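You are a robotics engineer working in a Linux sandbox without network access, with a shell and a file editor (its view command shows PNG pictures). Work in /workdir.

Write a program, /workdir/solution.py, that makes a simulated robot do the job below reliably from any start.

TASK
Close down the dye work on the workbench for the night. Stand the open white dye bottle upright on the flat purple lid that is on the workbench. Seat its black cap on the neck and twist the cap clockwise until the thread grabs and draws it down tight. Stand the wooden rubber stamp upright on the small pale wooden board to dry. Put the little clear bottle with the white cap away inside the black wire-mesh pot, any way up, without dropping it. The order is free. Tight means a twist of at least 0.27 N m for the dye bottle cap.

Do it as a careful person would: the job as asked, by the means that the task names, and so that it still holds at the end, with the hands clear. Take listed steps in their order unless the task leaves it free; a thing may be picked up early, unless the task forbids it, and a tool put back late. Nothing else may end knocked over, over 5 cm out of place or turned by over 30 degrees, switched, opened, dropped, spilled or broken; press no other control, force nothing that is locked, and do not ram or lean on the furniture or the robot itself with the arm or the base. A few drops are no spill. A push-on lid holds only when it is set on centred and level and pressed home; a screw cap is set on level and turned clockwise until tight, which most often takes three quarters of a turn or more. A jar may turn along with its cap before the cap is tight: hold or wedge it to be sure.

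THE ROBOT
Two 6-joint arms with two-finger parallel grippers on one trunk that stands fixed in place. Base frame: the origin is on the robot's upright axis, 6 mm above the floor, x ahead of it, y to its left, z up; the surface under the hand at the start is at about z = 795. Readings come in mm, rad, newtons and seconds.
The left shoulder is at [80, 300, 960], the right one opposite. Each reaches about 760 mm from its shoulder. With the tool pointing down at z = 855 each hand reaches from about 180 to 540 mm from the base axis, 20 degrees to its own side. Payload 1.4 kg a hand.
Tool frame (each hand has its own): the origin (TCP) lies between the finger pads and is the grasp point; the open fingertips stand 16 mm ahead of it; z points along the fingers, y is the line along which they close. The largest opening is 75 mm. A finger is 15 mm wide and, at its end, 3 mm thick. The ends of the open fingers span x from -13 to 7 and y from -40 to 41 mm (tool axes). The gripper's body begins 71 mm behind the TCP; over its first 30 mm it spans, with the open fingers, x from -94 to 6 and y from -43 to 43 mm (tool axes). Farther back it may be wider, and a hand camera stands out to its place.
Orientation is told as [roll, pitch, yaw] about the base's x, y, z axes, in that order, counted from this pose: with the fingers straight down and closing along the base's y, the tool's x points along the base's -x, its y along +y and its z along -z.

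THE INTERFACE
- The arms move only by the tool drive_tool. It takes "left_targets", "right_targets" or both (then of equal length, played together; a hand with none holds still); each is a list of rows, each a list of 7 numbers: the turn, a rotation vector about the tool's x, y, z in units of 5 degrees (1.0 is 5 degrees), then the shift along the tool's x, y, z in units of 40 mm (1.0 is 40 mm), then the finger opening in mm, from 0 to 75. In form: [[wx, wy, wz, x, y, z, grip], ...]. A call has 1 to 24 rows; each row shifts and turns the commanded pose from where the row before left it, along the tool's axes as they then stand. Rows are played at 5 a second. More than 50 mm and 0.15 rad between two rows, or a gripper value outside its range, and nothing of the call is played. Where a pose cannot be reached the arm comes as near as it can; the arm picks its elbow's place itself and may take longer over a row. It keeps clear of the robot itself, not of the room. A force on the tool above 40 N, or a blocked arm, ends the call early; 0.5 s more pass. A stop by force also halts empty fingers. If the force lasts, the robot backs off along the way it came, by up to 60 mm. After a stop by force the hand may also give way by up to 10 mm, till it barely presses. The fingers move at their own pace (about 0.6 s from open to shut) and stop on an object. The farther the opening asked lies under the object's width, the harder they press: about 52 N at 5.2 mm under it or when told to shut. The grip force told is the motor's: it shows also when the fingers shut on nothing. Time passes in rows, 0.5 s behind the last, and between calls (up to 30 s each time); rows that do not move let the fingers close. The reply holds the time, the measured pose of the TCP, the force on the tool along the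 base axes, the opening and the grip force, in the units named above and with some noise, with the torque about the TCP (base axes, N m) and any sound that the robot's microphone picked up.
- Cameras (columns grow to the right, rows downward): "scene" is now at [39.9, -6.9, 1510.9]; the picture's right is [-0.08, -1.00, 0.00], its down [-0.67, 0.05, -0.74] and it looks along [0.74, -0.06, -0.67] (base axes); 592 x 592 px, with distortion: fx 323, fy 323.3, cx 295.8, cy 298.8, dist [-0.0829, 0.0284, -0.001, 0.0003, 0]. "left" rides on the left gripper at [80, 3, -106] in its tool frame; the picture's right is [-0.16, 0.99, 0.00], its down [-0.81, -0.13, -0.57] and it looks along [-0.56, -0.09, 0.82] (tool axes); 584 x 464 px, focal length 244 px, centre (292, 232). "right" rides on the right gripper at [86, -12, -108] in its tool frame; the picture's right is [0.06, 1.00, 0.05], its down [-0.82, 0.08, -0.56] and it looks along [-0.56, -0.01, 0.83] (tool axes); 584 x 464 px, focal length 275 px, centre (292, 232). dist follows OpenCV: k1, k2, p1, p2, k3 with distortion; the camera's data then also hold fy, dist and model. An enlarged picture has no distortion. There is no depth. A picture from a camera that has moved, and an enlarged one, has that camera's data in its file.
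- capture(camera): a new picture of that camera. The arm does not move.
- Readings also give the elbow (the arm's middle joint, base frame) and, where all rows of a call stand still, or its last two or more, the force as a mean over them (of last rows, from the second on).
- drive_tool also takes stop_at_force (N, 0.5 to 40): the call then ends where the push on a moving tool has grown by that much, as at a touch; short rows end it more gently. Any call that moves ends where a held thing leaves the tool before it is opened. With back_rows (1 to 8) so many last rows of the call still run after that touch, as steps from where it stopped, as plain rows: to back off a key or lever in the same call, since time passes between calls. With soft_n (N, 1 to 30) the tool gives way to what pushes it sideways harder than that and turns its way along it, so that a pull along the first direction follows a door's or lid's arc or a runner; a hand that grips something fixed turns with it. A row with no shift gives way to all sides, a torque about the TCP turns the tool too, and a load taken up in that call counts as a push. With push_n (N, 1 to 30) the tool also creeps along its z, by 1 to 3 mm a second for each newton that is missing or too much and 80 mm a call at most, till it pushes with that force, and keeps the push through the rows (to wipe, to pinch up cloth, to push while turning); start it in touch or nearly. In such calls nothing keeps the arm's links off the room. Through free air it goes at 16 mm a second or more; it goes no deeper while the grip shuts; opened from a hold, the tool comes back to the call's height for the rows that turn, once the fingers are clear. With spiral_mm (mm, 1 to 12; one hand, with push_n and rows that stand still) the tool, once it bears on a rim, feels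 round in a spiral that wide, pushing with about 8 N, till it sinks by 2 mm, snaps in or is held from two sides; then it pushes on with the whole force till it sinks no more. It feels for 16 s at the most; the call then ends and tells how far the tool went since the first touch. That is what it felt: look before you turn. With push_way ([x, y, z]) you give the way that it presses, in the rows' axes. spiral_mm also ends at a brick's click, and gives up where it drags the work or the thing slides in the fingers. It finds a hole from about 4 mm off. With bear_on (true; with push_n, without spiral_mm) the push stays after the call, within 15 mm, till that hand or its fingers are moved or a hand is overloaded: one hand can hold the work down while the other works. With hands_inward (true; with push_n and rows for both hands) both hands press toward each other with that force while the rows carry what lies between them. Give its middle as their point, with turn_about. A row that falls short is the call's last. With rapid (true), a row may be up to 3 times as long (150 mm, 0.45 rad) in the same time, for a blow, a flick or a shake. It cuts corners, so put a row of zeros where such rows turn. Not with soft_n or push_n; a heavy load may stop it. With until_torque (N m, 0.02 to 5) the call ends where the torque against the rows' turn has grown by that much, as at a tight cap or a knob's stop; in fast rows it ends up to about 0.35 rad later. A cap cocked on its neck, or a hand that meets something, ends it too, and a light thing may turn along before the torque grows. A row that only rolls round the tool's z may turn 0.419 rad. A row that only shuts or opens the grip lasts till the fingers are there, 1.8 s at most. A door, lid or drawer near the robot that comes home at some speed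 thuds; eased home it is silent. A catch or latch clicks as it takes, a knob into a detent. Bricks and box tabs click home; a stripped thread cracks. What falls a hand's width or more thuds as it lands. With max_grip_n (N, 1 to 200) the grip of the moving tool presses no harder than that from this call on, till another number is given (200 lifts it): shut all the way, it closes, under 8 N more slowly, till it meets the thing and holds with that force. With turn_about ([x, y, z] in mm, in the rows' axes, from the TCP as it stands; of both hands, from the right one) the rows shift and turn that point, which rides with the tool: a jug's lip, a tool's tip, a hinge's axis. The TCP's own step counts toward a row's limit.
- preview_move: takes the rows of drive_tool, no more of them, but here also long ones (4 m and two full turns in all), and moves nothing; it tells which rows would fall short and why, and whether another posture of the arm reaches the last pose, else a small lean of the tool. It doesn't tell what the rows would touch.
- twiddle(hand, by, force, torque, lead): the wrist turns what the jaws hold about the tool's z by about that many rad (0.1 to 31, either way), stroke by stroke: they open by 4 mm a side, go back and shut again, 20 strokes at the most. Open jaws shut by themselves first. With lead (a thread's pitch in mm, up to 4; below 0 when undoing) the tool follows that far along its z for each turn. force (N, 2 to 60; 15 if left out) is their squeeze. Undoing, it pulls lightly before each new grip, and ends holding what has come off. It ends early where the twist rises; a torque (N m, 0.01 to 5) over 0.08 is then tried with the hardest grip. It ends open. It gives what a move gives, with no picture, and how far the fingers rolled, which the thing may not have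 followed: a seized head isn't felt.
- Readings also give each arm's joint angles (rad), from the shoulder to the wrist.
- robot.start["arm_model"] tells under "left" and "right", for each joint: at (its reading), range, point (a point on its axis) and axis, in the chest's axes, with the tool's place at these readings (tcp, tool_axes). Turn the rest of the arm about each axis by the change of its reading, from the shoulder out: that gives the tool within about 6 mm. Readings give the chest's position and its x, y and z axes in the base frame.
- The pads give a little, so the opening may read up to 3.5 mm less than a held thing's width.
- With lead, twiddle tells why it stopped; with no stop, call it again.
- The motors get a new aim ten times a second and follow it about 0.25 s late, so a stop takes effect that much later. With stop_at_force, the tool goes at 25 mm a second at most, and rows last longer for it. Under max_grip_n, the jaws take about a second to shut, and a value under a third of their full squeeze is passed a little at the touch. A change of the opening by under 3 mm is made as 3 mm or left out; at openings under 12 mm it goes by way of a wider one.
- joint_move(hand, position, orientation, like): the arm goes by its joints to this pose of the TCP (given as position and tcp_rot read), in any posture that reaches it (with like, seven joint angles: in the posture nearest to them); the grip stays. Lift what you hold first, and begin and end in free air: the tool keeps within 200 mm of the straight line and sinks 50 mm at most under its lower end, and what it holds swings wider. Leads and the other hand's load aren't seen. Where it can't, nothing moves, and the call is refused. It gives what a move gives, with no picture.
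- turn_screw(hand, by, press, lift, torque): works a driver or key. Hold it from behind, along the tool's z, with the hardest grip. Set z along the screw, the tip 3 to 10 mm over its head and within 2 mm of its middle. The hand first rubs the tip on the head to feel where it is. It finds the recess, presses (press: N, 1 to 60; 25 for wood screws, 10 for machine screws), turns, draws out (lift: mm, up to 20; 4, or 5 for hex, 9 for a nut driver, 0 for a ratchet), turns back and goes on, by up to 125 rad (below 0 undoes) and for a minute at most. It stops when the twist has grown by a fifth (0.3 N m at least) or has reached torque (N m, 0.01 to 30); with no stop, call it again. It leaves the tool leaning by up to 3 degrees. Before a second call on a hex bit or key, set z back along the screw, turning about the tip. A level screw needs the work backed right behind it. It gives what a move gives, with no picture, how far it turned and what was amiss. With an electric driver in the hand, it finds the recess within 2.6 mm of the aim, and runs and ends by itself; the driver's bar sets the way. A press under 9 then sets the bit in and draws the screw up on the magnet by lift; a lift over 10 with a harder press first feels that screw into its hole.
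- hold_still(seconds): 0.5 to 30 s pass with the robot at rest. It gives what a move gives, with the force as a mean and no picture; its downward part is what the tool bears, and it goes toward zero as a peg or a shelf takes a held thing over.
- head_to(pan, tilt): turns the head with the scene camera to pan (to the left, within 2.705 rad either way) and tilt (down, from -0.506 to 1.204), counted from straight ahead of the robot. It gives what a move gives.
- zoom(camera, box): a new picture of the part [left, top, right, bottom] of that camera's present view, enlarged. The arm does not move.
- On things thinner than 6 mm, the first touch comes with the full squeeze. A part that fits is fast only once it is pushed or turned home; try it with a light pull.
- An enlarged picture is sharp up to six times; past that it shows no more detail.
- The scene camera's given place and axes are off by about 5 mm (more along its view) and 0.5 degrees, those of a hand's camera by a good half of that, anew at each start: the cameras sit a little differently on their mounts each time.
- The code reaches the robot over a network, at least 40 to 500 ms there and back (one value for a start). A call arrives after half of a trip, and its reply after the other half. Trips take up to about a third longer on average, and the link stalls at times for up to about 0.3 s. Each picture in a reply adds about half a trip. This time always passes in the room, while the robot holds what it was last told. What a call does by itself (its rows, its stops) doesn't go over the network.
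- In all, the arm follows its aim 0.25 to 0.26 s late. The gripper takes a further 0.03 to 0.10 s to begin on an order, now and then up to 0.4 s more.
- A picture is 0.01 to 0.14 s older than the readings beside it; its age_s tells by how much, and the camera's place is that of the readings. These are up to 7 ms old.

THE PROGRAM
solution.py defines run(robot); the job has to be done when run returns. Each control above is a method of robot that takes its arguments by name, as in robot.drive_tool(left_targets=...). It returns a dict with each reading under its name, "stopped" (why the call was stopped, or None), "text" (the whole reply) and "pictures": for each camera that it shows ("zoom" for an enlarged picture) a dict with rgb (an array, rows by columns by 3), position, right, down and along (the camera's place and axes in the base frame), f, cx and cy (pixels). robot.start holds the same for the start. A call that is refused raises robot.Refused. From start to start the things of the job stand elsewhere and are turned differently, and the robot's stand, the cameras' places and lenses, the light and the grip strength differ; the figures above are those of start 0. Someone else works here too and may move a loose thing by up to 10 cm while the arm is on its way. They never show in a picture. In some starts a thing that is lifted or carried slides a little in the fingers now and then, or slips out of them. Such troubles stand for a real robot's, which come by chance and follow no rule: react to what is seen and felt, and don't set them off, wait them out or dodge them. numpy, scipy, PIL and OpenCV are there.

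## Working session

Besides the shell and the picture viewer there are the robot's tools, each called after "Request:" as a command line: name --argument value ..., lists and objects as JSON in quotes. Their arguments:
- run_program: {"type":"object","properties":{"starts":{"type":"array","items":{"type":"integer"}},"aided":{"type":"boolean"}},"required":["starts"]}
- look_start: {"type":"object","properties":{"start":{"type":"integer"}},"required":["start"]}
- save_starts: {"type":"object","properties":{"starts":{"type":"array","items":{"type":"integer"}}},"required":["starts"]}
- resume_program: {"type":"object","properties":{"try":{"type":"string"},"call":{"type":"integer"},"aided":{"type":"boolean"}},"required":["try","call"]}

Start 0 reads:
time: 0.0
left_position: [396.5, 299.1, 885.2]
left_tcp_rot: [0.006, 0.0, -0.012]
left_contact_force: [0.5, 0.1, 0.0]
left_torque: [0.01, 0.01, -0.02]
left_opening: 74.9
left_finger_force: 0.0
left_joint angles: [0.005, 0.466, 0.0, 1.628, 1.047, 1.576, -0.005]
left_elbow: [199.0, 299.1, 1196.1]
right_position: [397.5, -300.1, 884.3]
right_tcp_rot: [-0.009, -0.002, 0.009]
right_contact_force: [-0.1, 0.5, -1.2]
right_torque: [0.03, 0.0, -0.01]
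right_opening: 74.9
right_finger_force: 0.1
right_joint angles: [0.003, 0.466, 0.0, 1.63, 1.042, 1.58, -0.005]
right_elbow: [199.1, -299.0, 1196.1]
chest position: [-0.1, 0.1, 959.9]
chest axes: [[1.0, 0.0, 0.0], [0.0, 1.0, 0.0], [0.0, 0.0, 1.0]]
head pan, tilt: [-0.08, 0.735]
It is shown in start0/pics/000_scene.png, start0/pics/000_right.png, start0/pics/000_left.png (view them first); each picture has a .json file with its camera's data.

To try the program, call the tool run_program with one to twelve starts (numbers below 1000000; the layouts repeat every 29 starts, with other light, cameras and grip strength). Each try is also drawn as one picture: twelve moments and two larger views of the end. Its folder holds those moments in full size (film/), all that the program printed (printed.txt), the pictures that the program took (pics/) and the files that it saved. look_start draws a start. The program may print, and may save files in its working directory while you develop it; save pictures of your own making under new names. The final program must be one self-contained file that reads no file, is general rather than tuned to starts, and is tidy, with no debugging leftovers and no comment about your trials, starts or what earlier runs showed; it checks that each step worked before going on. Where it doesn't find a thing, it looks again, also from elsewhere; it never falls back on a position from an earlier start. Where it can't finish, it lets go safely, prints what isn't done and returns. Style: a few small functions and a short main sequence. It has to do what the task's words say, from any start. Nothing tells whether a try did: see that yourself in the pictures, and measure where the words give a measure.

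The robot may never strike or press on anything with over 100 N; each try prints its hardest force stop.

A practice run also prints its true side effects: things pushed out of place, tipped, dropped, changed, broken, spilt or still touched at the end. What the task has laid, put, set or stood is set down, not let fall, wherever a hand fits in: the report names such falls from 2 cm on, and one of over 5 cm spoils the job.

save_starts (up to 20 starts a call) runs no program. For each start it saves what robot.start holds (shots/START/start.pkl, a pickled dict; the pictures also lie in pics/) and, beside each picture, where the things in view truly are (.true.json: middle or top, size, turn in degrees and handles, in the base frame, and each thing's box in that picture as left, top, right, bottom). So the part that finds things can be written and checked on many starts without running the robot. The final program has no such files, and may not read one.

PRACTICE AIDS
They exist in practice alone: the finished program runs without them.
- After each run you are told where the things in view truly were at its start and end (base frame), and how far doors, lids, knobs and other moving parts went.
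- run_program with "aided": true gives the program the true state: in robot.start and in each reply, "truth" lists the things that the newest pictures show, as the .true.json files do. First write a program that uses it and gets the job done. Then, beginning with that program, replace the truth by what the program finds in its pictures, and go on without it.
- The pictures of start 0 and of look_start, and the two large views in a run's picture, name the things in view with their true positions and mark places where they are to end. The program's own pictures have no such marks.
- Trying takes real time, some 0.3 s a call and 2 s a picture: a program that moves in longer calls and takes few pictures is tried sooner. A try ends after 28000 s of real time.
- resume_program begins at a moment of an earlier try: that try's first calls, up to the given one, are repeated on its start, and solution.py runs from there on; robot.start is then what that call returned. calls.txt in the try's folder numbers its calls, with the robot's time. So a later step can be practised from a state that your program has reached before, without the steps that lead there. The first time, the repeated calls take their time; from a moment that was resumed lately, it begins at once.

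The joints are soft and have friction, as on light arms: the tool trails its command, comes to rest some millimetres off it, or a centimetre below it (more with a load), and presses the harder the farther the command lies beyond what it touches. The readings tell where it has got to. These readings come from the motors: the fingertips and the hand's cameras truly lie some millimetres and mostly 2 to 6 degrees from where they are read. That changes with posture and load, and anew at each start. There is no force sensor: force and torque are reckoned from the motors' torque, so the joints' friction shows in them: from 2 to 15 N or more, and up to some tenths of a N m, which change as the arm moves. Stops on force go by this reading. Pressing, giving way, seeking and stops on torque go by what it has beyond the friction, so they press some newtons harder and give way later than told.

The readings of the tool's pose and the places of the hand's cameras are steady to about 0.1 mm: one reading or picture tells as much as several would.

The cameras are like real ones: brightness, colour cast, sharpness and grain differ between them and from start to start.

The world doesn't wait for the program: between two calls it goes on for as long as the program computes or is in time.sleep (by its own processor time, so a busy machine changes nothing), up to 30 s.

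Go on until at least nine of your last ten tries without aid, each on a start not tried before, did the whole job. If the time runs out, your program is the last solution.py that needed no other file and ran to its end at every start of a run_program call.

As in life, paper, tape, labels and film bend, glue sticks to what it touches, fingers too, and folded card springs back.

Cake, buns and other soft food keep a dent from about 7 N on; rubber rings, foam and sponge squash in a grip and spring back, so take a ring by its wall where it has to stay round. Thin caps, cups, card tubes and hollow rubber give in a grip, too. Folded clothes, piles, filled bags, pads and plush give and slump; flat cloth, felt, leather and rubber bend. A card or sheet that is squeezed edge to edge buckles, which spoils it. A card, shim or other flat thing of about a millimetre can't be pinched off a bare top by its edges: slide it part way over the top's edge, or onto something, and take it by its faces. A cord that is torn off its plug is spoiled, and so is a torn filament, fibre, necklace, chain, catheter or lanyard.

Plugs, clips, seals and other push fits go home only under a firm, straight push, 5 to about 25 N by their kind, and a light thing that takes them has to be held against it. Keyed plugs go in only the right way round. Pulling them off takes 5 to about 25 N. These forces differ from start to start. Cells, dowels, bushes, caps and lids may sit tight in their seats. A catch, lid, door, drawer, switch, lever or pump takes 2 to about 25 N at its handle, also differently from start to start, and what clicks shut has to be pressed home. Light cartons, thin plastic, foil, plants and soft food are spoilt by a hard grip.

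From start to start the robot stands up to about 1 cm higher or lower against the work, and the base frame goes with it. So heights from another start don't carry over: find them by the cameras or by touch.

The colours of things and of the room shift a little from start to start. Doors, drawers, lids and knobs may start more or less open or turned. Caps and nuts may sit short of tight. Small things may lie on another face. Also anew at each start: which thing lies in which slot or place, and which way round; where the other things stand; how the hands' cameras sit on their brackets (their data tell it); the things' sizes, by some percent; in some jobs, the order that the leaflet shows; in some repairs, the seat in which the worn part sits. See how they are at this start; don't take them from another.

```bash
cd /workdir; ls -laR . | head -50; cat start0/pics/*.json; nproc; free -g; python3 -c "import cv2,scipy,numpy;print(cv2.__version__,scipy.__version__,numpy.__version__)"; pip list 2>/dev/null
```

```text
.:
total 16
drwxr-xr-x  4 agent agent 4096 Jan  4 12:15 .
drwxr-xr-x 22 root  root  4096 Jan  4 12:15 ..
drwxr-xr-x  2 agent agent 4096 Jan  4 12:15 pics
drwxr-xr-x  3 agent agent 4096 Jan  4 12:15 start0

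./pics:
total 8
drwxr-xr-x 2 agent agent 4096 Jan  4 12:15 .
drwxr-xr-x 4 agent agent 4096 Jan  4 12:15 ..

./start0:
total 12
drwxr-xr-x 3 agent agent 4096 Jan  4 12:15 .
drwxr-xr-x 4 agent agent 4096 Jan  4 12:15 ..
drwxr-xr-x 2 agent agent 4096 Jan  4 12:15 pics

./start0/pics:
total 1308
drwxr-xr-x 2 agent agent   4096 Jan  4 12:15 .
drwxr-xr-x 3 agent agent   4096 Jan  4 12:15 ..
-rw-r--r-- 1 agent agent    196 Jan  1  1970 000_left.json
-rw-r--r-- 1 agent agent 371239 Jan  1  1970 000_left.png
-rw-r--r-- 1 agent agent    198 Jan  1  1970 000_right.json
-rw-r--r-- 1 agent agent 405247 Jan  1  1970 000_right.png
-rw-r--r-- 1 agent agent    271 Jan  1  1970 000_scene.json
-rw-r--r-- 1 agent agent 537708 Jan  1  1970 000_scene.png
{"position": [318.2, 302.8, 991.5], "right": [0.1695, 0.9855, 0.0011], "down": [0.8105, -0.1401, 0.5687], "along": [0.5607, -0.0955, -0.8226], "f": 244.3, "cx": 292.0, "cy": 232.0, "age_s": 0.107}{"position": [311.2, -312.4, 993.5], "right": [-0.0686, 0.9957, -0.0631], "down": [0.8216, 0.0923, 0.5625], "along": [0.5659, -0.0131, -0.8243], "f": 274.9, "cx": 292.0, "cy": 232.0, "age_s": 0.128}{"position": [39.9, -6.9, 1510.9], "right": [-0.0795, -0.9968, 0.0], "down": [-0.6678, 0.0532, -0.7425], "along": [0.7401, -0.059, -0.6699], "f": 323.0, "cx": 295.8, "cy": 298.8, "fy": 323.3, "dist": [-0.0829, 0.0284, -0.001, 0.0003, 0], "model": "radial", "age_s": 0.13}2
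               total        used        free      shared  buff/cache   available
Mem:               3           0           3           0           0           3
Swap:              0           0           0
4.12.0 1.16.1 2.3.5
```

View /workdir/start0/pics/000_scene.png

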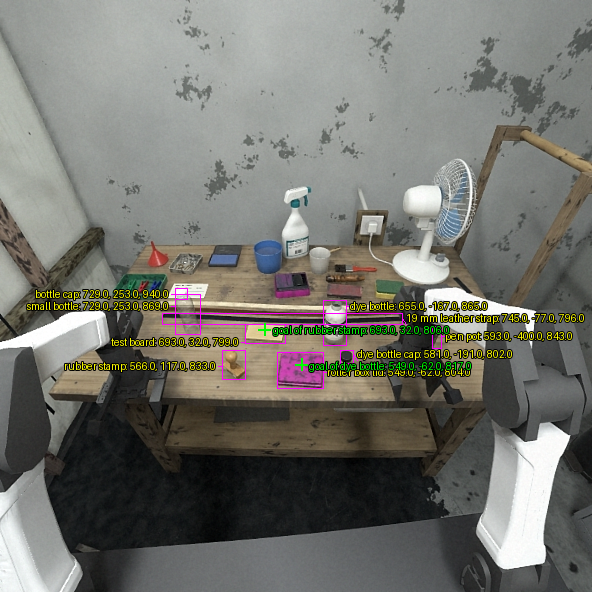

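View /workdir/start0/pics/000_right.png

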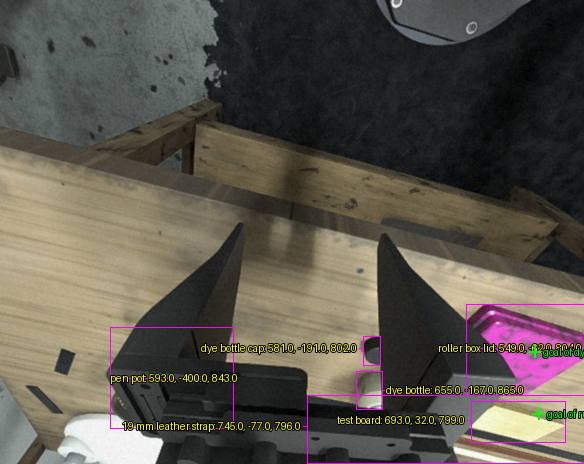

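View /workdir/start0/pics/000_left.png

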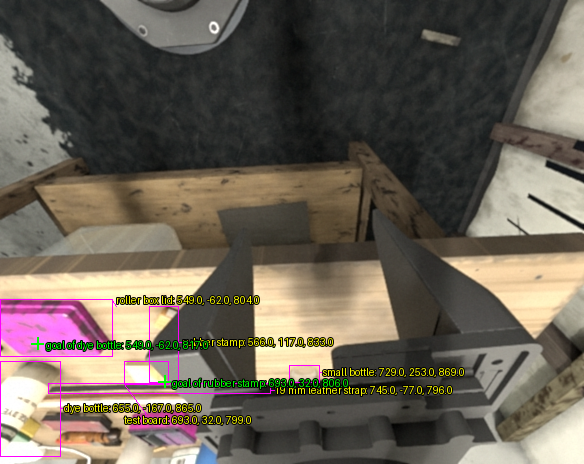

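Request:
save_starts --starts '[0,1,2,3,4,5,6,7,8,9,10,11,12,13,14,15]'

```text
shots/0: start.pkl, pics/000_scene.true.json, pics/000_right.true.json, pics/000_left.true.json
shots/1: start.pkl, pics/000_scene.true.json, pics/000_right.true.json, pics/000_left.true.json
shots/2: start.pkl, pics/000_scene.true.json, pics/000_right.true.json, pics/000_left.true.json
shots/3: start.pkl, pics/000_scene.true.json, pics/000_right.true.json, pics/000_left.true.json
shots/4: start.pkl, pics/000_scene.true.json, pics/000_right.true.json, pics/000_left.true.json
shots/5: start.pkl, pics/000_scene.true.json, pics/000_right.true.json, pics/000_left.true.json
shots/6: start.pkl, pics/000_scene.true.json, pics/000_right.true.json, pics/000_left.true.json
shots/7: start.pkl, pics/000_scene.true.json, pics/000_right.true.json, pics/000_left.true.json
shots/8: start.pkl, pics/000_scene.true.json, pics/000_right.true.json, pics/000_left.true.json
shots/9: start.pkl, pics/000_scene.true.json, pics/000_right.true.json, pics/000_left.true.json
shots/10: start.pkl, pics/000_scene.true.json, pics/000_right.true.json, pics/000_left.true.json
shots/11: start.pkl, pics/000_scene.true.json, pics/000_right.true.json, pics/000_left.true.json
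shots/12: start.pkl, pics/000_scene.true.json, pics/000_right.true.json, pics/000_left.true.json
shots/13: start.pkl, pics/000_scene.true.json, pics/000_right.true.json, pics/000_left.true.json
shots/14: start.pkl, pics/000_scene.true.json, pics/000_right.true.json, pics/000_left.true.json
shots/15: start.pkl, pics/000_scene.true.json, pics/000_right.true.json, pics/000_left.true.json
```

```bash
cd /workdir; ls -R shots/0; cat shots/0/pics/000_scene.true.json; python3 -c "
import pickle
s=pickle.load(open('shots/0/start.pkl','rb'))
for k,v in s.items():
    if k=='pictures':
        for c,p in v.items(): print(c,{a:(b if a!='rgb' else b.shape) for a,b in p.items()})
    else: print(k,repr(v))
"
```

```text
shots/0:
pics
start.pkl

shots/0/pics:
000_left.json
000_left.png
000_left.true.json
000_right.json
000_right.png
000_right.true.json
000_scene.json
000_scene.png
000_scene.true.json
{"time_s": 0.0, "things": [{"name": "small bottle", "centre": [729.0, 253.0, 869.0], "size": [47.0, 45.0, 149.0], "yaw": -104.0, "tilt": 0, "foot_top_z": [794.0, 943.0], "box": [175, 294, 200, 334]}, {"name": "pen pot", "centre": [593.0, -400.0, 843.0], "size": [80.0, 80.0, 98.0], "yaw": -153.0, "tilt": 0, "foot_top_z": [794.0, 892.0], "box": [432, 326, 441, 348]}, {"name": "dye bottle", "centre": [655.0, -167.0, 865.0], "size": [56.0, 56.0, 142.0], "yaw": 178.0, "tilt": 0, "foot_top_z": [794.0, 936.0], "box": [323, 300, 346, 345]}, {"name": "roller box lid", "centre": [549.0, -62.0, 804.0], "size": [118.0, 98.0, 20.0], "yaw": 80.0, "tilt": 0, "foot_top_z": [794.0, 814.0], "box": [277, 352, 323, 388]}, {"name": "rubber stamp", "centre": [566.0, 117.0, 833.0], "size": [62.0, 32.0, 78.0], "yaw": -135.0, "tilt": 0, "foot_top_z": [794.0, 872.0], "handles": [[566.0, 117.0, 855.0]], "box": [222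, 350, 245, 379]}, {"name": "test board", "centre": [693.0, 32.0, 799.0], "size": [60.0, 110.0, 9.0], "yaw": -10.0, "tilt": 0, "foot_top_z": [794.0, 803.0], "box": [245, 324, 285, 343]}, {"name": "dye bottle cap", "centre": [581.0, -191.0, 802.0], "size": [33.0, 32.0, 15.0], "yaw": 19.0, "tilt": 0, "foot_top_z": [794.0, 809.0], "box": [340, 350, 353, 363]}, {"name": "bottle cap", "centre": [729.0, 253.0, 940.0], "size": [29.0, 28.0, 13.0], "yaw": -104.0, "tilt": 0, "foot_top_z": [933.0, 946.0], "box": [175, 288, 187, 299]}, {"name": "19 mm leather strap", "centre": [745.0, -77.0, 796.0], "corners": [[809.0, 359.0, 796.0], [790.0, 361.0, 796.0], [699.0, -515.0, 796.0], [718.0, -516.0, 796.0]], "top_z": 796.0, "own_corners": [[716.0, -205.0, 796.0], [718.0, -516.0, 796.0], [809.0, 359.0, 796.0], [742.0, 41.0, 796.0]], "lies_open": 1.0, "box": [162, 313, 402, 324]}]}stopped None
text 'time: 0.0\nleft_position: [396.5, 299.1, 885.2]\nleft_tcp_rot: [0.006, 0.0, -0.012]\nleft_contact_force: [0.5, 0.1, 0.0]\nleft_torque: [0.01, 0.01, -0.02]\nleft_opening: 74.9\nleft_finger_force: 0.0\nleft_joint angles: [0.005, 0.466, 0.0, 1.628, 1.047, 1.576, -0.005]\nleft_elbow: [199.0, 299.1, 1196.1]\nright_position: [397.5, -300.1, 884.3]\nright_tcp_rot: [-0.009, -0.002, 0.009]\nright_contact_force: [-0.1, 0.5, -1.2]\nright_torque: [0.03, 0.0, -0.01]\nright_opening: 74.9\nright_finger_force: 0.1\nright_joint angles: [0.003, 0.466, 0.0, 1.63, 1.042, 1.58, -0.005]\nright_elbow: [199.1, -299.0, 1196.1]\nchest position: [-0.1, 0.1, 959.9]\nchest axes: [[1.0, 0.0, 0.0], [0.0, 1.0, 0.0], [0.0, 0.0, 1.0]]\nhead pan, tilt: [-0.08, 0.735]'
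time 0.0
left_position [396.5, 299.1, 885.2]
left_tcp_rot [0.006, 0.0, -0.012]
left_contact_force [0.5, 0.1, 0.0]
left_torque [0.01, 0.01, -0.02]
left_opening 74.9
left_finger_force 0.0
left_joint angles [0.005, 0.466, 0.0, 1.628, 1.047, 1.576, -0.005]
left_elbow [199.0, 299.1, 1196.1]
right_position [397.5, -300.1, 884.3]
right_tcp_rot [-0.009, -0.002, 0.009]
right_contact_force [-0.1, 0.5, -1.2]
right_torque [0.03, 0.0, -0.01]
right_opening 74.9
right_finger_force 0.1
right_joint angles [0.003, 0.466, 0.0, 1.63, 1.042, 1.58, -0.005]
right_elbow [199.1, -299.0, 1196.1]
chest position [-0.1, 0.1, 959.9]
chest axes [[1.0, 0.0, 0.0], [0.0, 1.0, 0.0], [0.0, 0.0, 1.0]]
head pan, tilt [-0.08, 0.735]
scene {'position': array([  39.9,   -6.9, 1510.9]), 'right': array([-0.0795, -0.9968,  0.    ]), 'down': array([-0.6678,  0.0532, -0.7425]), 'along': array([ 0.7401, -0.059 , -0.6699]), 'f': 323.0, 'cx': 295.8, 'cy': 298.8, 'fy': 323.3, 'dist': array([-0.0829,  0.0284, -0.001 ,  0.0003,  0.    ]), 'model': 'radial', 'age_s': 0.13, 'rgb': (592, 592, 3)}
right {'position': array([ 311.2, -312.4,  993.5]), 'right': array([-0.0686,  0.9957, -0.0631]), 'down': array([0.8216, 0.0923, 0.5625]), 'along': array([ 0.5659, -0.0131, -0.8243]), 'f': 274.9, 'cx': 292.0, 'cy': 232.0, 'age_s': 0.128, 'rgb': (464, 584, 3)}
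left {'position': array([318.2, 302.8, 991.5]), 'right': array([0.1695, 0.9855, 0.0011]), 'down': array([ 0.8105, -0.1401,  0.5687]), 'along': array([ 0.5607, -0.0955, -0.8226]), 'f': 244.3, 'cx': 292.0, 'cy': 232.0, 'age_s': 0.107, 'rgb': (464, 584, 3)}
arm_model {'left': {'at': [0.00593, 0.46583, 0.0, 1.62874, 1.04755, 1.57621, -0.00611], 'range': [[-2.58309, 3.01942], [-1.53589, 2.05949], [0.0, 0.0], [0.03491, 3.05433], [-1.53589, 1.53589], [0.03491, 3.10669], [-2.05949, 2.05949]], 'point': [[60.0, 300.0, -40.9], [80.0, 299.9, 0.0], [80.0, 299.9, 0.0], [198.6, 299.1, 235.9], [440.7, 297.7, 165.3], [480.2, 297.5, 91.3], [440.7, 297.9, 56.0]], 'axis': [[0.0, 0.0, -1.0], [0.006, 1.0, 0.0], [0.0, 0.0, 0.0], [0.006, 1.0, 0.0], [0.006, 1.0, 0.0], [1.0, -0.006, -0.0006], [0.0006, -0.0054, 1.0]], 'slides': [False, False, False, False, False, False, False], 'tcp': [396.6, 299.2, -75.0], 'tool_axes': [[-0.9999, 0.012, 0.0006], [0.0121, 0.9999, 0.0054], [-0.0006, 0.0054, -1.0]]}, 'right': {'at': [0.00419, 0.46653, 0.0, 1.63031, 1.04249, 1.579, -0.00506], 'range': [[-2.58309, 3.01942], [-1.53589, 2.05949], [0.0, 0.0], [0.03491, 3.05433], [-1.53589, 1.53589], [0.03491, 3.10669], [-2.05949, 2.05949]], 'point': [[60.0, -300.0, -40.9], [80.0, -299.9, 0.0], [80.0, -299.9, 0.0], [198.8, -299.4, 235.8], [440.7, -298.4, 164.6], [480.4, -298.2, 90.7], [441.0, -298.7, 55.3]], 'axis': [[0.0, 0.0, 1.0], [-0.0043, 1.0, 0.0], [0.0, 0.0, 0.0], [-0.0043, 1.0, 0.0], [-0.0043, 1.0, 0.0], [-1.0, -0.0043, -0.0023], [0.0023, -0.0083, -1.0]], 'slides': [False, False, False, False, False, False, False], 'tcp': [397.3, -300.2, -75.8], 'tool_axes': [[-1.0, -0.0093, -0.0022], [-0.0093, 0.9999, -0.0083], [0.0023, -0.0083, -1.0]]}}
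```

```bash
cd /workdir; python3 -c "
import json,glob
from collections import defaultdict
D=defaultdict(list)
for s in range(16):
    seen={}
    for c in ['scene','left','right']:
        for t in json.load(open(f'shots/{s}/pics/000_{c}.true.json'))['things']: seen[t['name']]=t
    for n,t in seen.items(): D[n].append((s,t['centre'],t.get('size'),t.get('yaw'),t.get('tilt'),t.get('foot_top_z')))
for n in D:
    print(n)
    for r in D[n]: print('  ',r)
"
python3 -c "
from PIL import Image
import pickle
for g in range(2):
  W=Image.new('RGB',(1800,1600))
  for i in range(8):
    s=g*8+i
    im=Image.fromarray(pickle.load(open(f'/workdir/shots/{s}/start.pkl','rb'))['pictures']['scene']['rgb']).crop((70,220,520,420)).resize((900,400),Image.LANCZOS)
    W.paste(im,((i%2)*900,(i//2)*400))
  W.save(f'/tmp/m{g}.png')
"
```

```text
small bottle
   (0, [729.0, 253.0, 869.0], [47.0, 45.0, 149.0], -104.0, 0, [794.0, 943.0])
   (1, [552.0, 332.0, 878.0], [47.0, 45.0, 149.0], 88.0, 0, [803.0, 952.0])
   (2, [673.0, 337.0, 877.0], [47.0, 45.0, 149.0], 84.0, 0, [802.0, 951.0])
   (3, [707.0, 345.0, 881.0], [47.0, 45.0, 149.0], 160.0, 0, [807.0, 956.0])
   (4, [675.0, 434.0, 884.0], [47.0, 45.0, 149.0], 15.0, 0, [809.0, 958.0])
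   (5, [617.0, 277.0, 871.0], [47.0, 45.0, 149.0], 43.0, 0, [797.0, 946.0])
   (6, [692.0, 28.0, 871.0], [47.0, 45.0, 149.0], 44.0, 0, [797.0, 946.0])
   (7, [711.0, 316.0, 868.0], [47.0, 45.0, 149.0], -43.0, 0, [794.0, 943.0])
   (8, [730.0, 344.0, 872.0], [47.0, 45.0, 149.0], 48.0, 0, [798.0, 947.0])
   (9, [675.0, 311.0, 883.0], [47.0, 45.0, 149.0], -102.0, 0, [809.0, 958.0])
   (10, [729.0, 222.0, 868.0], [47.0, 45.0, 149.0], -78.0, 0, [794.0, 943.0])
   (11, [658.0, 191.0, 872.0], [47.0, 45.0, 149.0], 65.0, 0, [798.0, 947.0])
   (12, [643.0, 322.0, 866.0], [47.0, 45.0, 149.0], 111.0, 0, [791.0, 940.0])
   (13, [690.0, -204.0, 875.0], [47.0, 45.0, 149.0], -134.0, 0, [801.0, 950.0])
   (14, [626.0, -239.0, 875.0], [47.0, 45.0, 149.0], 44.0, 0, [800.0, 949.0])
   (15, [651.0, 419.0, 878.0], [47.0, 45.0, 149.0], -64.0, 0, [803.0, 952.0])
pen pot
   (0, [593.0, -400.0, 843.0], [80.0, 80.0, 98.0], -153.0, 0, [794.0, 892.0])
   (1, [591.0, -300.0, 852.0], [80.0, 80.0, 98.0], 0.0, 0, [803.0, 901.0])
   (2, [530.0, -359.0, 851.0], [80.0, 80.0, 98.0], 57.0, 0, [802.0, 900.0])
   (3, [579.0, -345.0, 856.0], [80.0, 80.0, 98.0], 29.0, 0, [807.0, 905.0])
   (4, [585.0, -288.0, 858.0], [80.0, 80.0, 98.0], -22.0, 0, [809.0, 907.0])
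   (5, [654.0, -355.0, 846.0], [80.0, 80.0, 98.0], -110.0, 0, [797.0, 895.0])
   (6, [636.0, -482.0, 846.0], [80.0, 80.0, 98.0], 152.0, 0, [797.0, 895.0])
   (7, [658.0, -300.0, 843.0], [80.0, 80.0, 98.0], 7.0, 0, [794.0, 892.0])
   (8, [724.0, -246.0, 847.0], [80.0, 80.0, 98.0], -54.0, 0, [798.0, 896.0])
   (9, [540.0, -257.0, 858.0], [80.0, 80.0, 98.0], -128.0, 0, [809.0, 907.0])
   (10, [541.0, -408.0, 843.0], [80.0, 80.0, 98.0], 61.0, 0, [794.0, 892.0])
   (11, [499.0, -435.0, 847.0], [80.0, 80.0, 98.0], -104.0, 0, [798.0, 896.0])
   (12, [651.0, -260.0, 840.0], [80.0, 80.0, 98.0], 148.0, 0, [791.0, 889.0])
   (13, [244.0, -738.0, 850.0], [80.0, 80.0, 98.0], -175.0, 0, [801.0, 899.0])
   (14, [341.0, -718.0, 849.0], [80.0, 80.0, 98.0], -128.0, 0, [800.0, 898.0])
   (15, [716.0, -208.0, 852.0], [80.0, 80.0, 98.0], 11.0, 0, [803.0, 901.0])
dye bottle
   (0, [655.0, -167.0, 865.0], [56.0, 56.0, 142.0], 178.0, 0, [794.0, 936.0])
   (1, [627.0, -190.0, 874.0], [56.0, 56.0, 142.0], -171.0, 0, [803.0, 945.0])
   (2, [592.0, -220.0, 873.0], [56.0, 56.0, 142.0], -129.0, 0, [802.0, 944.0])
   (3, [713.0, -289.0, 878.0], [56.0, 56.0, 142.0], 131.0, 0, [807.0, 949.0])
   (4, [723.0, -169.0, 880.0], [56.0, 56.0, 142.0], 72.0, 0, [809.0, 951.0])
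   (5, [695.0, -210.0, 868.0], [56.0, 56.0, 142.0], -125.0, 0, [797.0, 939.0])
   (6, [579.0, -301.0, 868.0], [56.0, 56.0, 142.0], 90.0, 0, [797.0, 939.0])
   (7, [736.0, -88.0, 865.0], [56.0, 56.0, 142.0], -108.0, 0, [794.0, 936.0])
   (8, [743.0, -120.0, 869.0], [56.0, 56.0, 142.0], -67.0, 0, [798.0, 940.0])
   (9, [718.0, -259.0, 880.0], [56.0, 56.0, 142.0], 12.0, 0, [809.0, 951.0])
   (10, [642.0, -400.0, 865.0], [56.0, 56.0, 142.0], -173.0, 0, [794.0, 936.0])
   (11, [673.0, -378.0, 869.0], [56.0, 56.0, 142.0], 143.0, 0, [798.0, 940.0])
   (12, [616.0, -150.0, 862.0], [56.0, 56.0, 142.0], -50.0, 0, [791.0, 933.0])
   (14, [470.0, -597.0, 871.0], [56.0, 56.0, 142.0], -160.0, 0, [800.0, 942.0])
   (15, [612.0, -171.0, 874.0], [56.0, 56.0, 142.0], 39.0, 0, [803.0, 945.0])
roller box lid
   (0, [549.0, -62.0, 804.0], [118.0, 98.0, 20.0], 80.0, 0, [794.0, 814.0])
   (1, [665.0, -1.0, 813.0], [118.0, 98.0, 20.0], 172.0, 0, [803.0, 823.0])
   (2, [671.0, -52.0, 812.0], [118.0, 98.0, 20.0], 2.0, 0, [802.0, 822.0])
   (3, [685.0, -34.0, 817.0], [118.0, 98.0, 20.0], 0.0, 0, [807.0, 827.0])
   (4, [669.0, 43.0, 819.0], [118.0, 98.0, 20.0], 62.0, 0, [809.0, 829.0])
   (5, [668.0, -90.0, 807.0], [118.0, 98.0, 20.0], -80.0, 0, [797.0, 817.0])
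   (6, [568.0, -112.0, 807.0], [118.0, 98.0, 20.0], 150.0, 0, [797.0, 817.0])
   (7, [605.0, 91.0, 804.0], [118.0, 98.0, 20.0], -55.0, 0, [794.0, 814.0])
   (8, [634.0, 22.0, 808.0], [118.0, 98.0, 20.0], -18.0, 0, [798.0, 818.0])
   (9, [659.0, 30.0, 819.0], [118.0, 98.0, 20.0], -81.0, 0, [809.0, 829.0])
   (10, [662.0, -113.0, 804.0], [118.0, 98.0, 20.0], -100.0, 0, [794.0, 814.0])
   (11, [568.0, -139.0, 808.0], [118.0, 98.0, 20.0], 1.0, 0, [798.0, 818.0])
   (12, [670.0, 46.0, 801.0], [118.0, 98.0, 20.0], 6.0, 0, [791.0, 811.0])
   (13, [511.0, -364.0, 811.0], [118.0, 98.0, 20.0], -35.0, 0, [801.0, 821.0])
   (14, [490.0, -451.0, 810.0], [118.0, 98.0, 20.0], 42.0, 0, [800.0, 820.0])
   (15, [586.0, 111.0, 813.0], [118.0, 98.0, 20.0], -122.0, 0, [803.0, 823.0])
rubber stamp
   (0, [566.0, 117.0, 833.0], [62.0, 32.0, 78.0], -135.0, 0, [794.0, 872.0])
   (1, [561.0, 234.0, 842.0], [62.0, 32.0, 78.0], -2.0, 0, [803.0, 881.0])
   (2, [594.0, 217.0, 841.0], [62.0, 32.0, 78.0], 47.0, 0, [802.0, 880.0])
   (3, [613.0, 290.0, 846.0], [62.0, 32.0, 78.0], 158.0, 0, [807.0, 885.0])
   (4, [550.0, 334.0, 848.0], [62.0, 32.0, 78.0], 94.0, 0, [809.0, 887.0])
   (5, [556.0, 191.0, 836.0], [62.0, 32.0, 78.0], -40.0, 0, [797.0, 875.0])
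   (6, [621.0, 199.0, 836.0], [62.0, 32.0, 78.0], -96.0, 0, [797.0, 875.0])
   (7, [606.0, 228.0, 833.0], [62.0, 32.0, 78.0], 3.0, 0, [794.0, 872.0])
   (8, [671.0, 249.0, 837.0], [62.0, 32.0, 78.0], 94.0, 0, [798.0, 876.0])
   (9, [542.0, 248.0, 848.0], [62.0, 32.0, 78.0], -43.0, 0, [809.0, 887.0])
   (10, [582.0, 177.0, 833.0], [62.0, 32.0, 78.0], -79.0, 0, [794.0, 872.0])
   (11, [549.0, 206.0, 837.0], [62.0, 32.0, 78.0], 106.0, 0, [798.0, 876.0])
   (12, [523.0, 297.0, 830.0], [62.0, 32.0, 78.0], 30.0, 0, [791.0, 869.0])
   (13, [599.0, -167.0, 840.0], [62.0, 32.0, 78.0], 144.0, 0, [801.0, 879.0])
   (14, [739.0, -163.0, 839.0], [62.0, 32.0, 78.0], -97.0, 0, [800.0, 878.0])
   (15, [676.0, 323.0, 842.0], [62.0, 32.0, 78.0], -173.0, 0, [803.0, 881.0])
test board
   (0, [693.0, 32.0, 799.0], [60.0, 110.0, 9.0], -10.0, 0, [794.0, 803.0])
   (1, [685.0, 313.0, 808.0], [60.0, 110.0, 9.0], -17.0, 0, [803.0, 812.0])
   (2, [648.0, 97.0, 807.0], [60.0, 110.0, 9.0], 49.0, 0, [802.0, 811.0])
   (3, [683.0, 90.0, 811.0], [60.0, 110.0, 9.0], 61.0, 0, [807.0, 816.0])
   (4, [701.0, 210.0, 814.0], [60.0, 110.0, 9.0], -180.0, 0, [809.0, 818.0])
   (5, [635.0, 65.0, 801.0], [60.0, 110.0, 9.0], 139.0, 0, [797.0, 806.0])
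   (6, [575.0, 92.0, 801.0], [60.0, 110.0, 9.0], 164.0, 0, [797.0, 806.0])
   (7, [713.0, 182.0, 798.0], [60.0, 110.0, 9.0], 5.0, 0, [794.0, 803.0])
   (8, [705.0, 154.0, 802.0], [60.0, 110.0, 9.0], -102.0, 0, [798.0, 807.0])
   (9, [684.0, 196.0, 813.0], [60.0, 110.0, 9.0], 48.0, 0, [809.0, 818.0])
   (10, [715.0, 20.0, 798.0], [60.0, 110.0, 9.0], 172.0, 0, [794.0, 803.0])
   (11, [636.0, -21.0, 802.0], [60.0, 110.0, 9.0], -93.0, 0, [798.0, 807.0])
   (12, [657.0, 167.0, 796.0], [60.0, 110.0, 9.0], -120.0, 0, [791.0, 800.0])
   (13, [664.0, -318.0, 805.0], [60.0, 110.0, 9.0], 29.0, 0, [801.0, 810.0])
   (14, [670.0, -329.0, 805.0], [60.0, 110.0, 9.0], -63.0, 0, [800.0, 809.0])
   (15, [700.0, 229.0, 808.0], [60.0, 110.0, 9.0], 3.0, 0, [803.0, 812.0])
dye bottle cap
   (0, [581.0, -191.0, 802.0], [33.0, 32.0, 15.0], 19.0, 0, [794.0, 809.0])
   (1, [697.0, -119.0, 811.0], [33.0, 32.0, 15.0], 9.0, 0, [803.0, 818.0])
   (2, [659.0, -170.0, 810.0], [33.0, 32.0, 15.0], -26.0, 0, [802.0, 817.0])
   (3, [668.0, -177.0, 814.0], [33.0, 32.0, 15.0], 30.0, 0, [807.0, 822.0])
   (4, [665.0, -121.0, 817.0], [33.0, 32.0, 15.0], 6.0, 0, [809.0, 824.0])
   (5, [589.0, -210.0, 804.0], [33.0, 32.0, 15.0], -14.0, 0, [797.0, 812.0])
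   (6, [634.0, -257.0, 804.0], [33.0, 32.0, 15.0], -32.0, 0, [797.0, 812.0])
   (7, [631.0, -93.0, 801.0], [33.0, 32.0, 15.0], 22.0, 0, [794.0, 809.0])
   (8, [627.0, -113.0, 805.0], [33.0, 32.0, 15.0], 42.0, 0, [798.0, 813.0])
   (9, [673.0, -147.0, 816.0], [33.0, 32.0, 15.0], 61.0, 0, [809.0, 824.0])
   (10, [580.0, -224.0, 801.0], [33.0, 32.0, 15.0], 0.0, 0, [794.0, 809.0])
   (11, [664.0, -245.0, 805.0], [33.0, 32.0, 15.0], 54.0, 0, [798.0, 813.0])
   (12, [568.0, -53.0, 799.0], [33.0, 32.0, 15.0], 22.0, 0, [791.0, 806.0])
   (15, [692.0, -36.0, 811.0], [33.0, 32.0, 15.0], 16.0, 0, [803.0, 818.0])
bottle cap
   (0, [729.0, 253.0, 940.0], [29.0, 28.0, 13.0], -104.0, 0, [933.0, 946.0])
   (1, [552.0, 332.0, 949.0], [29.0, 28.0, 13.0], 88.0, 0, [942.0, 955.0])
   (2, [673.0, 337.0, 948.0], [29.0, 28.0, 13.0], 84.0, 0, [941.0, 954.0])
   (3, [707.0, 345.0, 952.0], [29.0, 28.0, 13.0], 160.0, 0, [946.0, 959.0])
   (4, [675.0, 434.0, 955.0], [29.0, 28.0, 13.0], 15.0, 0, [948.0, 961.0])
   (5, [617.0, 277.0, 942.0], [29.0, 28.0, 13.0], 43.0, 0, [936.0, 949.0])
   (6, [692.0, 28.0, 942.0], [29.0, 28.0, 13.0], 44.0, 0, [936.0, 949.0])
   (7, [711.0, 316.0, 939.0], [29.0, 28.0, 13.0], -43.0, 0, [933.0, 946.0])
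   (8, [730.0, 344.0, 943.0], [29.0, 28.0, 13.0], 48.0, 0, [937.0, 950.0])
   (9, [675.0, 311.0, 954.0], [29.0, 28.0, 13.0], -102.0, 0, [948.0, 961.0])
   (10, [729.0, 222.0, 939.0], [29.0, 28.0, 13.0], -78.0, 0, [933.0, 946.0])
   (11, [658.0, 191.0, 943.0], [29.0, 28.0, 13.0], 65.0, 0, [937.0, 950.0])
   (12, [643.0, 322.0, 937.0], [29.0, 28.0, 13.0], 111.0, 0, [930.0, 943.0])
   (13, [690.0, -204.0, 946.0], [29.0, 28.0, 13.0], -134.0, 0, [940.0, 953.0])
   (14, [626.0, -239.0, 946.0], [29.0, 28.0, 13.0], 44.0, 0, [939.0, 952.0])
   (15, [651.0, 419.0, 949.0], [29.0, 28.0, 13.0], -64.0, 0, [942.0, 955.0])
19 mm leather strap
   (0, [745.0, -77.0, 796.0], None, None, None, None)
   (6, [748.0, -80.0, 798.0], None, None, None, None)
   (9, [771.0, 77.0, 810.0], None, None, None, None)
   (11, [765.0, -83.0, 799.0], None, None, None, None)
   (12, [808.0, 140.0, 792.0], None, None, None, None)
   (13, [682.0, -527.0, 802.0], None, None, None, None)
   (14, [689.0, -523.0, 801.0], None, None, None, None)
leather offcut
   (9, [819.0, -441.0, 810.0], None, None, None, None)
roller box
   (13, [645.0, 609.0, 817.0], [112.0, 92.0, 32.0], -43.0, 0, [801.0, 833.0])
   (14, [627.0, 612.0, 816.0], [112.0, 92.0, 32.0], -42.0, 0, [800.0, 832.0])
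dye roller
   (14, [729.0, -595.0, 821.0], None, None, None, None)
```

View /tmp/m0.png

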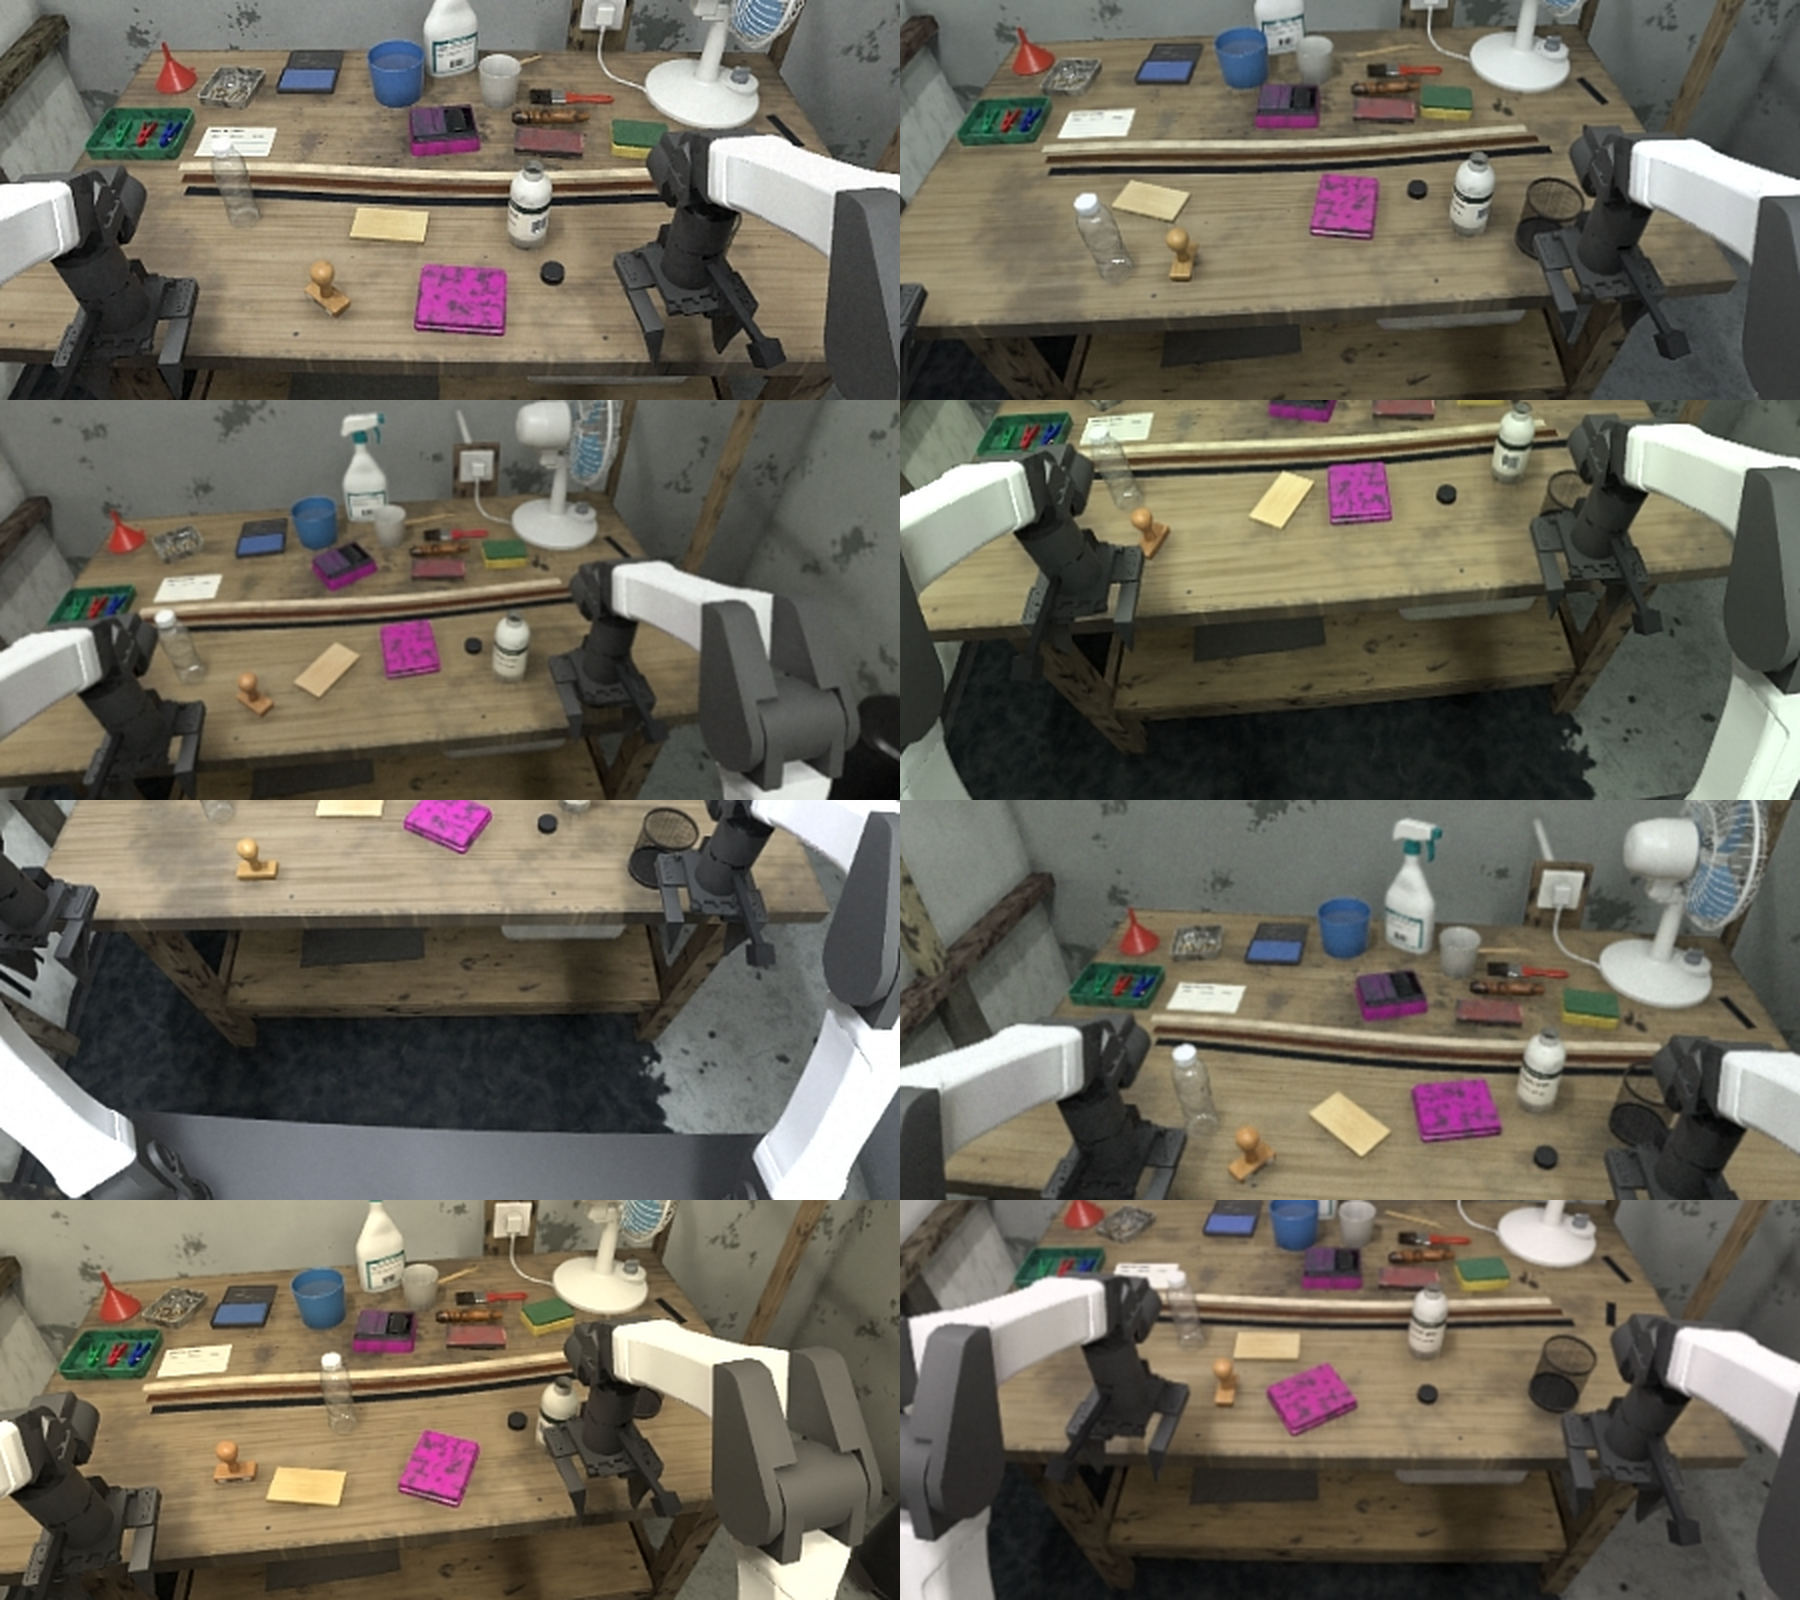

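Request:
look_start --start 13

```text
time: 0.0
left_position: [397.9, 300.3, 884.9]
left_tcp_rot: [-0.007, -0.005, 0.0]
left_contact_force: [-0.1, 0.1, 0.5]
left_torque: [-0.01, -0.02, -0.01]
left_opening: 75.0
left_finger_force: 0.0
left_joint angles: [-0.003, 0.466, 0.0, 1.628, 1.042, 1.564, -0.003]
left_elbow: [197.9, 300.0, 1196.1]
right_position: [396.9, -297.8, 884.0]
right_tcp_rot: [0.005, 0.0, 0.007]
right_contact_force: [0.4, -0.6, -0.1]
right_torque: [0.04, -0.02, 0.03]
right_opening: 75.0
right_finger_force: 0.1
right_joint angles: [0.003, 0.468, 0.0, 1.63, 1.044, 1.566, -0.003]
right_elbow: [199.0, -299.0, 1196.1]
chest position: [0.0, -0.1, 959.9]
chest axes: [[1.0, 0.0, 0.0], [0.0, 1.0, 0.0], [0.0, 0.0, 1.0]]
head pan, tilt: [-0.747, 0.721]
pictures: runs/002_start13/pics/000_scene.png, runs/002_start13/pics/000_right.png, runs/002_start13/pics/000_left.png
```

Request:
save_starts --starts '[16,17,18,19,20,21,22,23,24,25,26,27,28]'

```text
shots/16: start.pkl, pics/000_scene.true.json, pics/000_right.true.json, pics/000_left.true.json
shots/17: start.pkl, pics/000_scene.true.json, pics/000_right.true.json, pics/000_left.true.json
shots/18: start.pkl, pics/000_scene.true.json, pics/000_right.true.json, pics/000_left.true.json
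shots/19: start.pkl, pics/000_scene.true.json, pics/000_right.true.json, pics/000_left.true.json
shots/20: start.pkl, pics/000_scene.true.json, pics/000_right.true.json, pics/000_left.true.json
shots/21: start.pkl, pics/000_scene.true.json, pics/000_right.true.json, pics/000_left.true.json
shots/22: start.pkl, pics/000_scene.true.json, pics/000_right.true.json, pics/000_left.true.json
shots/23: start.pkl, pics/000_scene.true.json, pics/000_right.true.json, pics/000_left.true.json
shots/24: start.pkl, pics/000_scene.true.json, pics/000_right.true.json, pics/000_left.true.json
shots/25: start.pkl, pics/000_scene.true.json, pics/000_right.true.json, pics/000_left.true.json
shots/26: start.pkl, pics/000_scene.true.json, pics/000_right.true.json, pics/000_left.true.json
shots/27: start.pkl, pics/000_scene.true.json, pics/000_right.true.json, pics/000_left.true.json
shots/28: start.pkl, pics/000_scene.true.json, pics/000_right.true.json, pics/000_left.true.json
```

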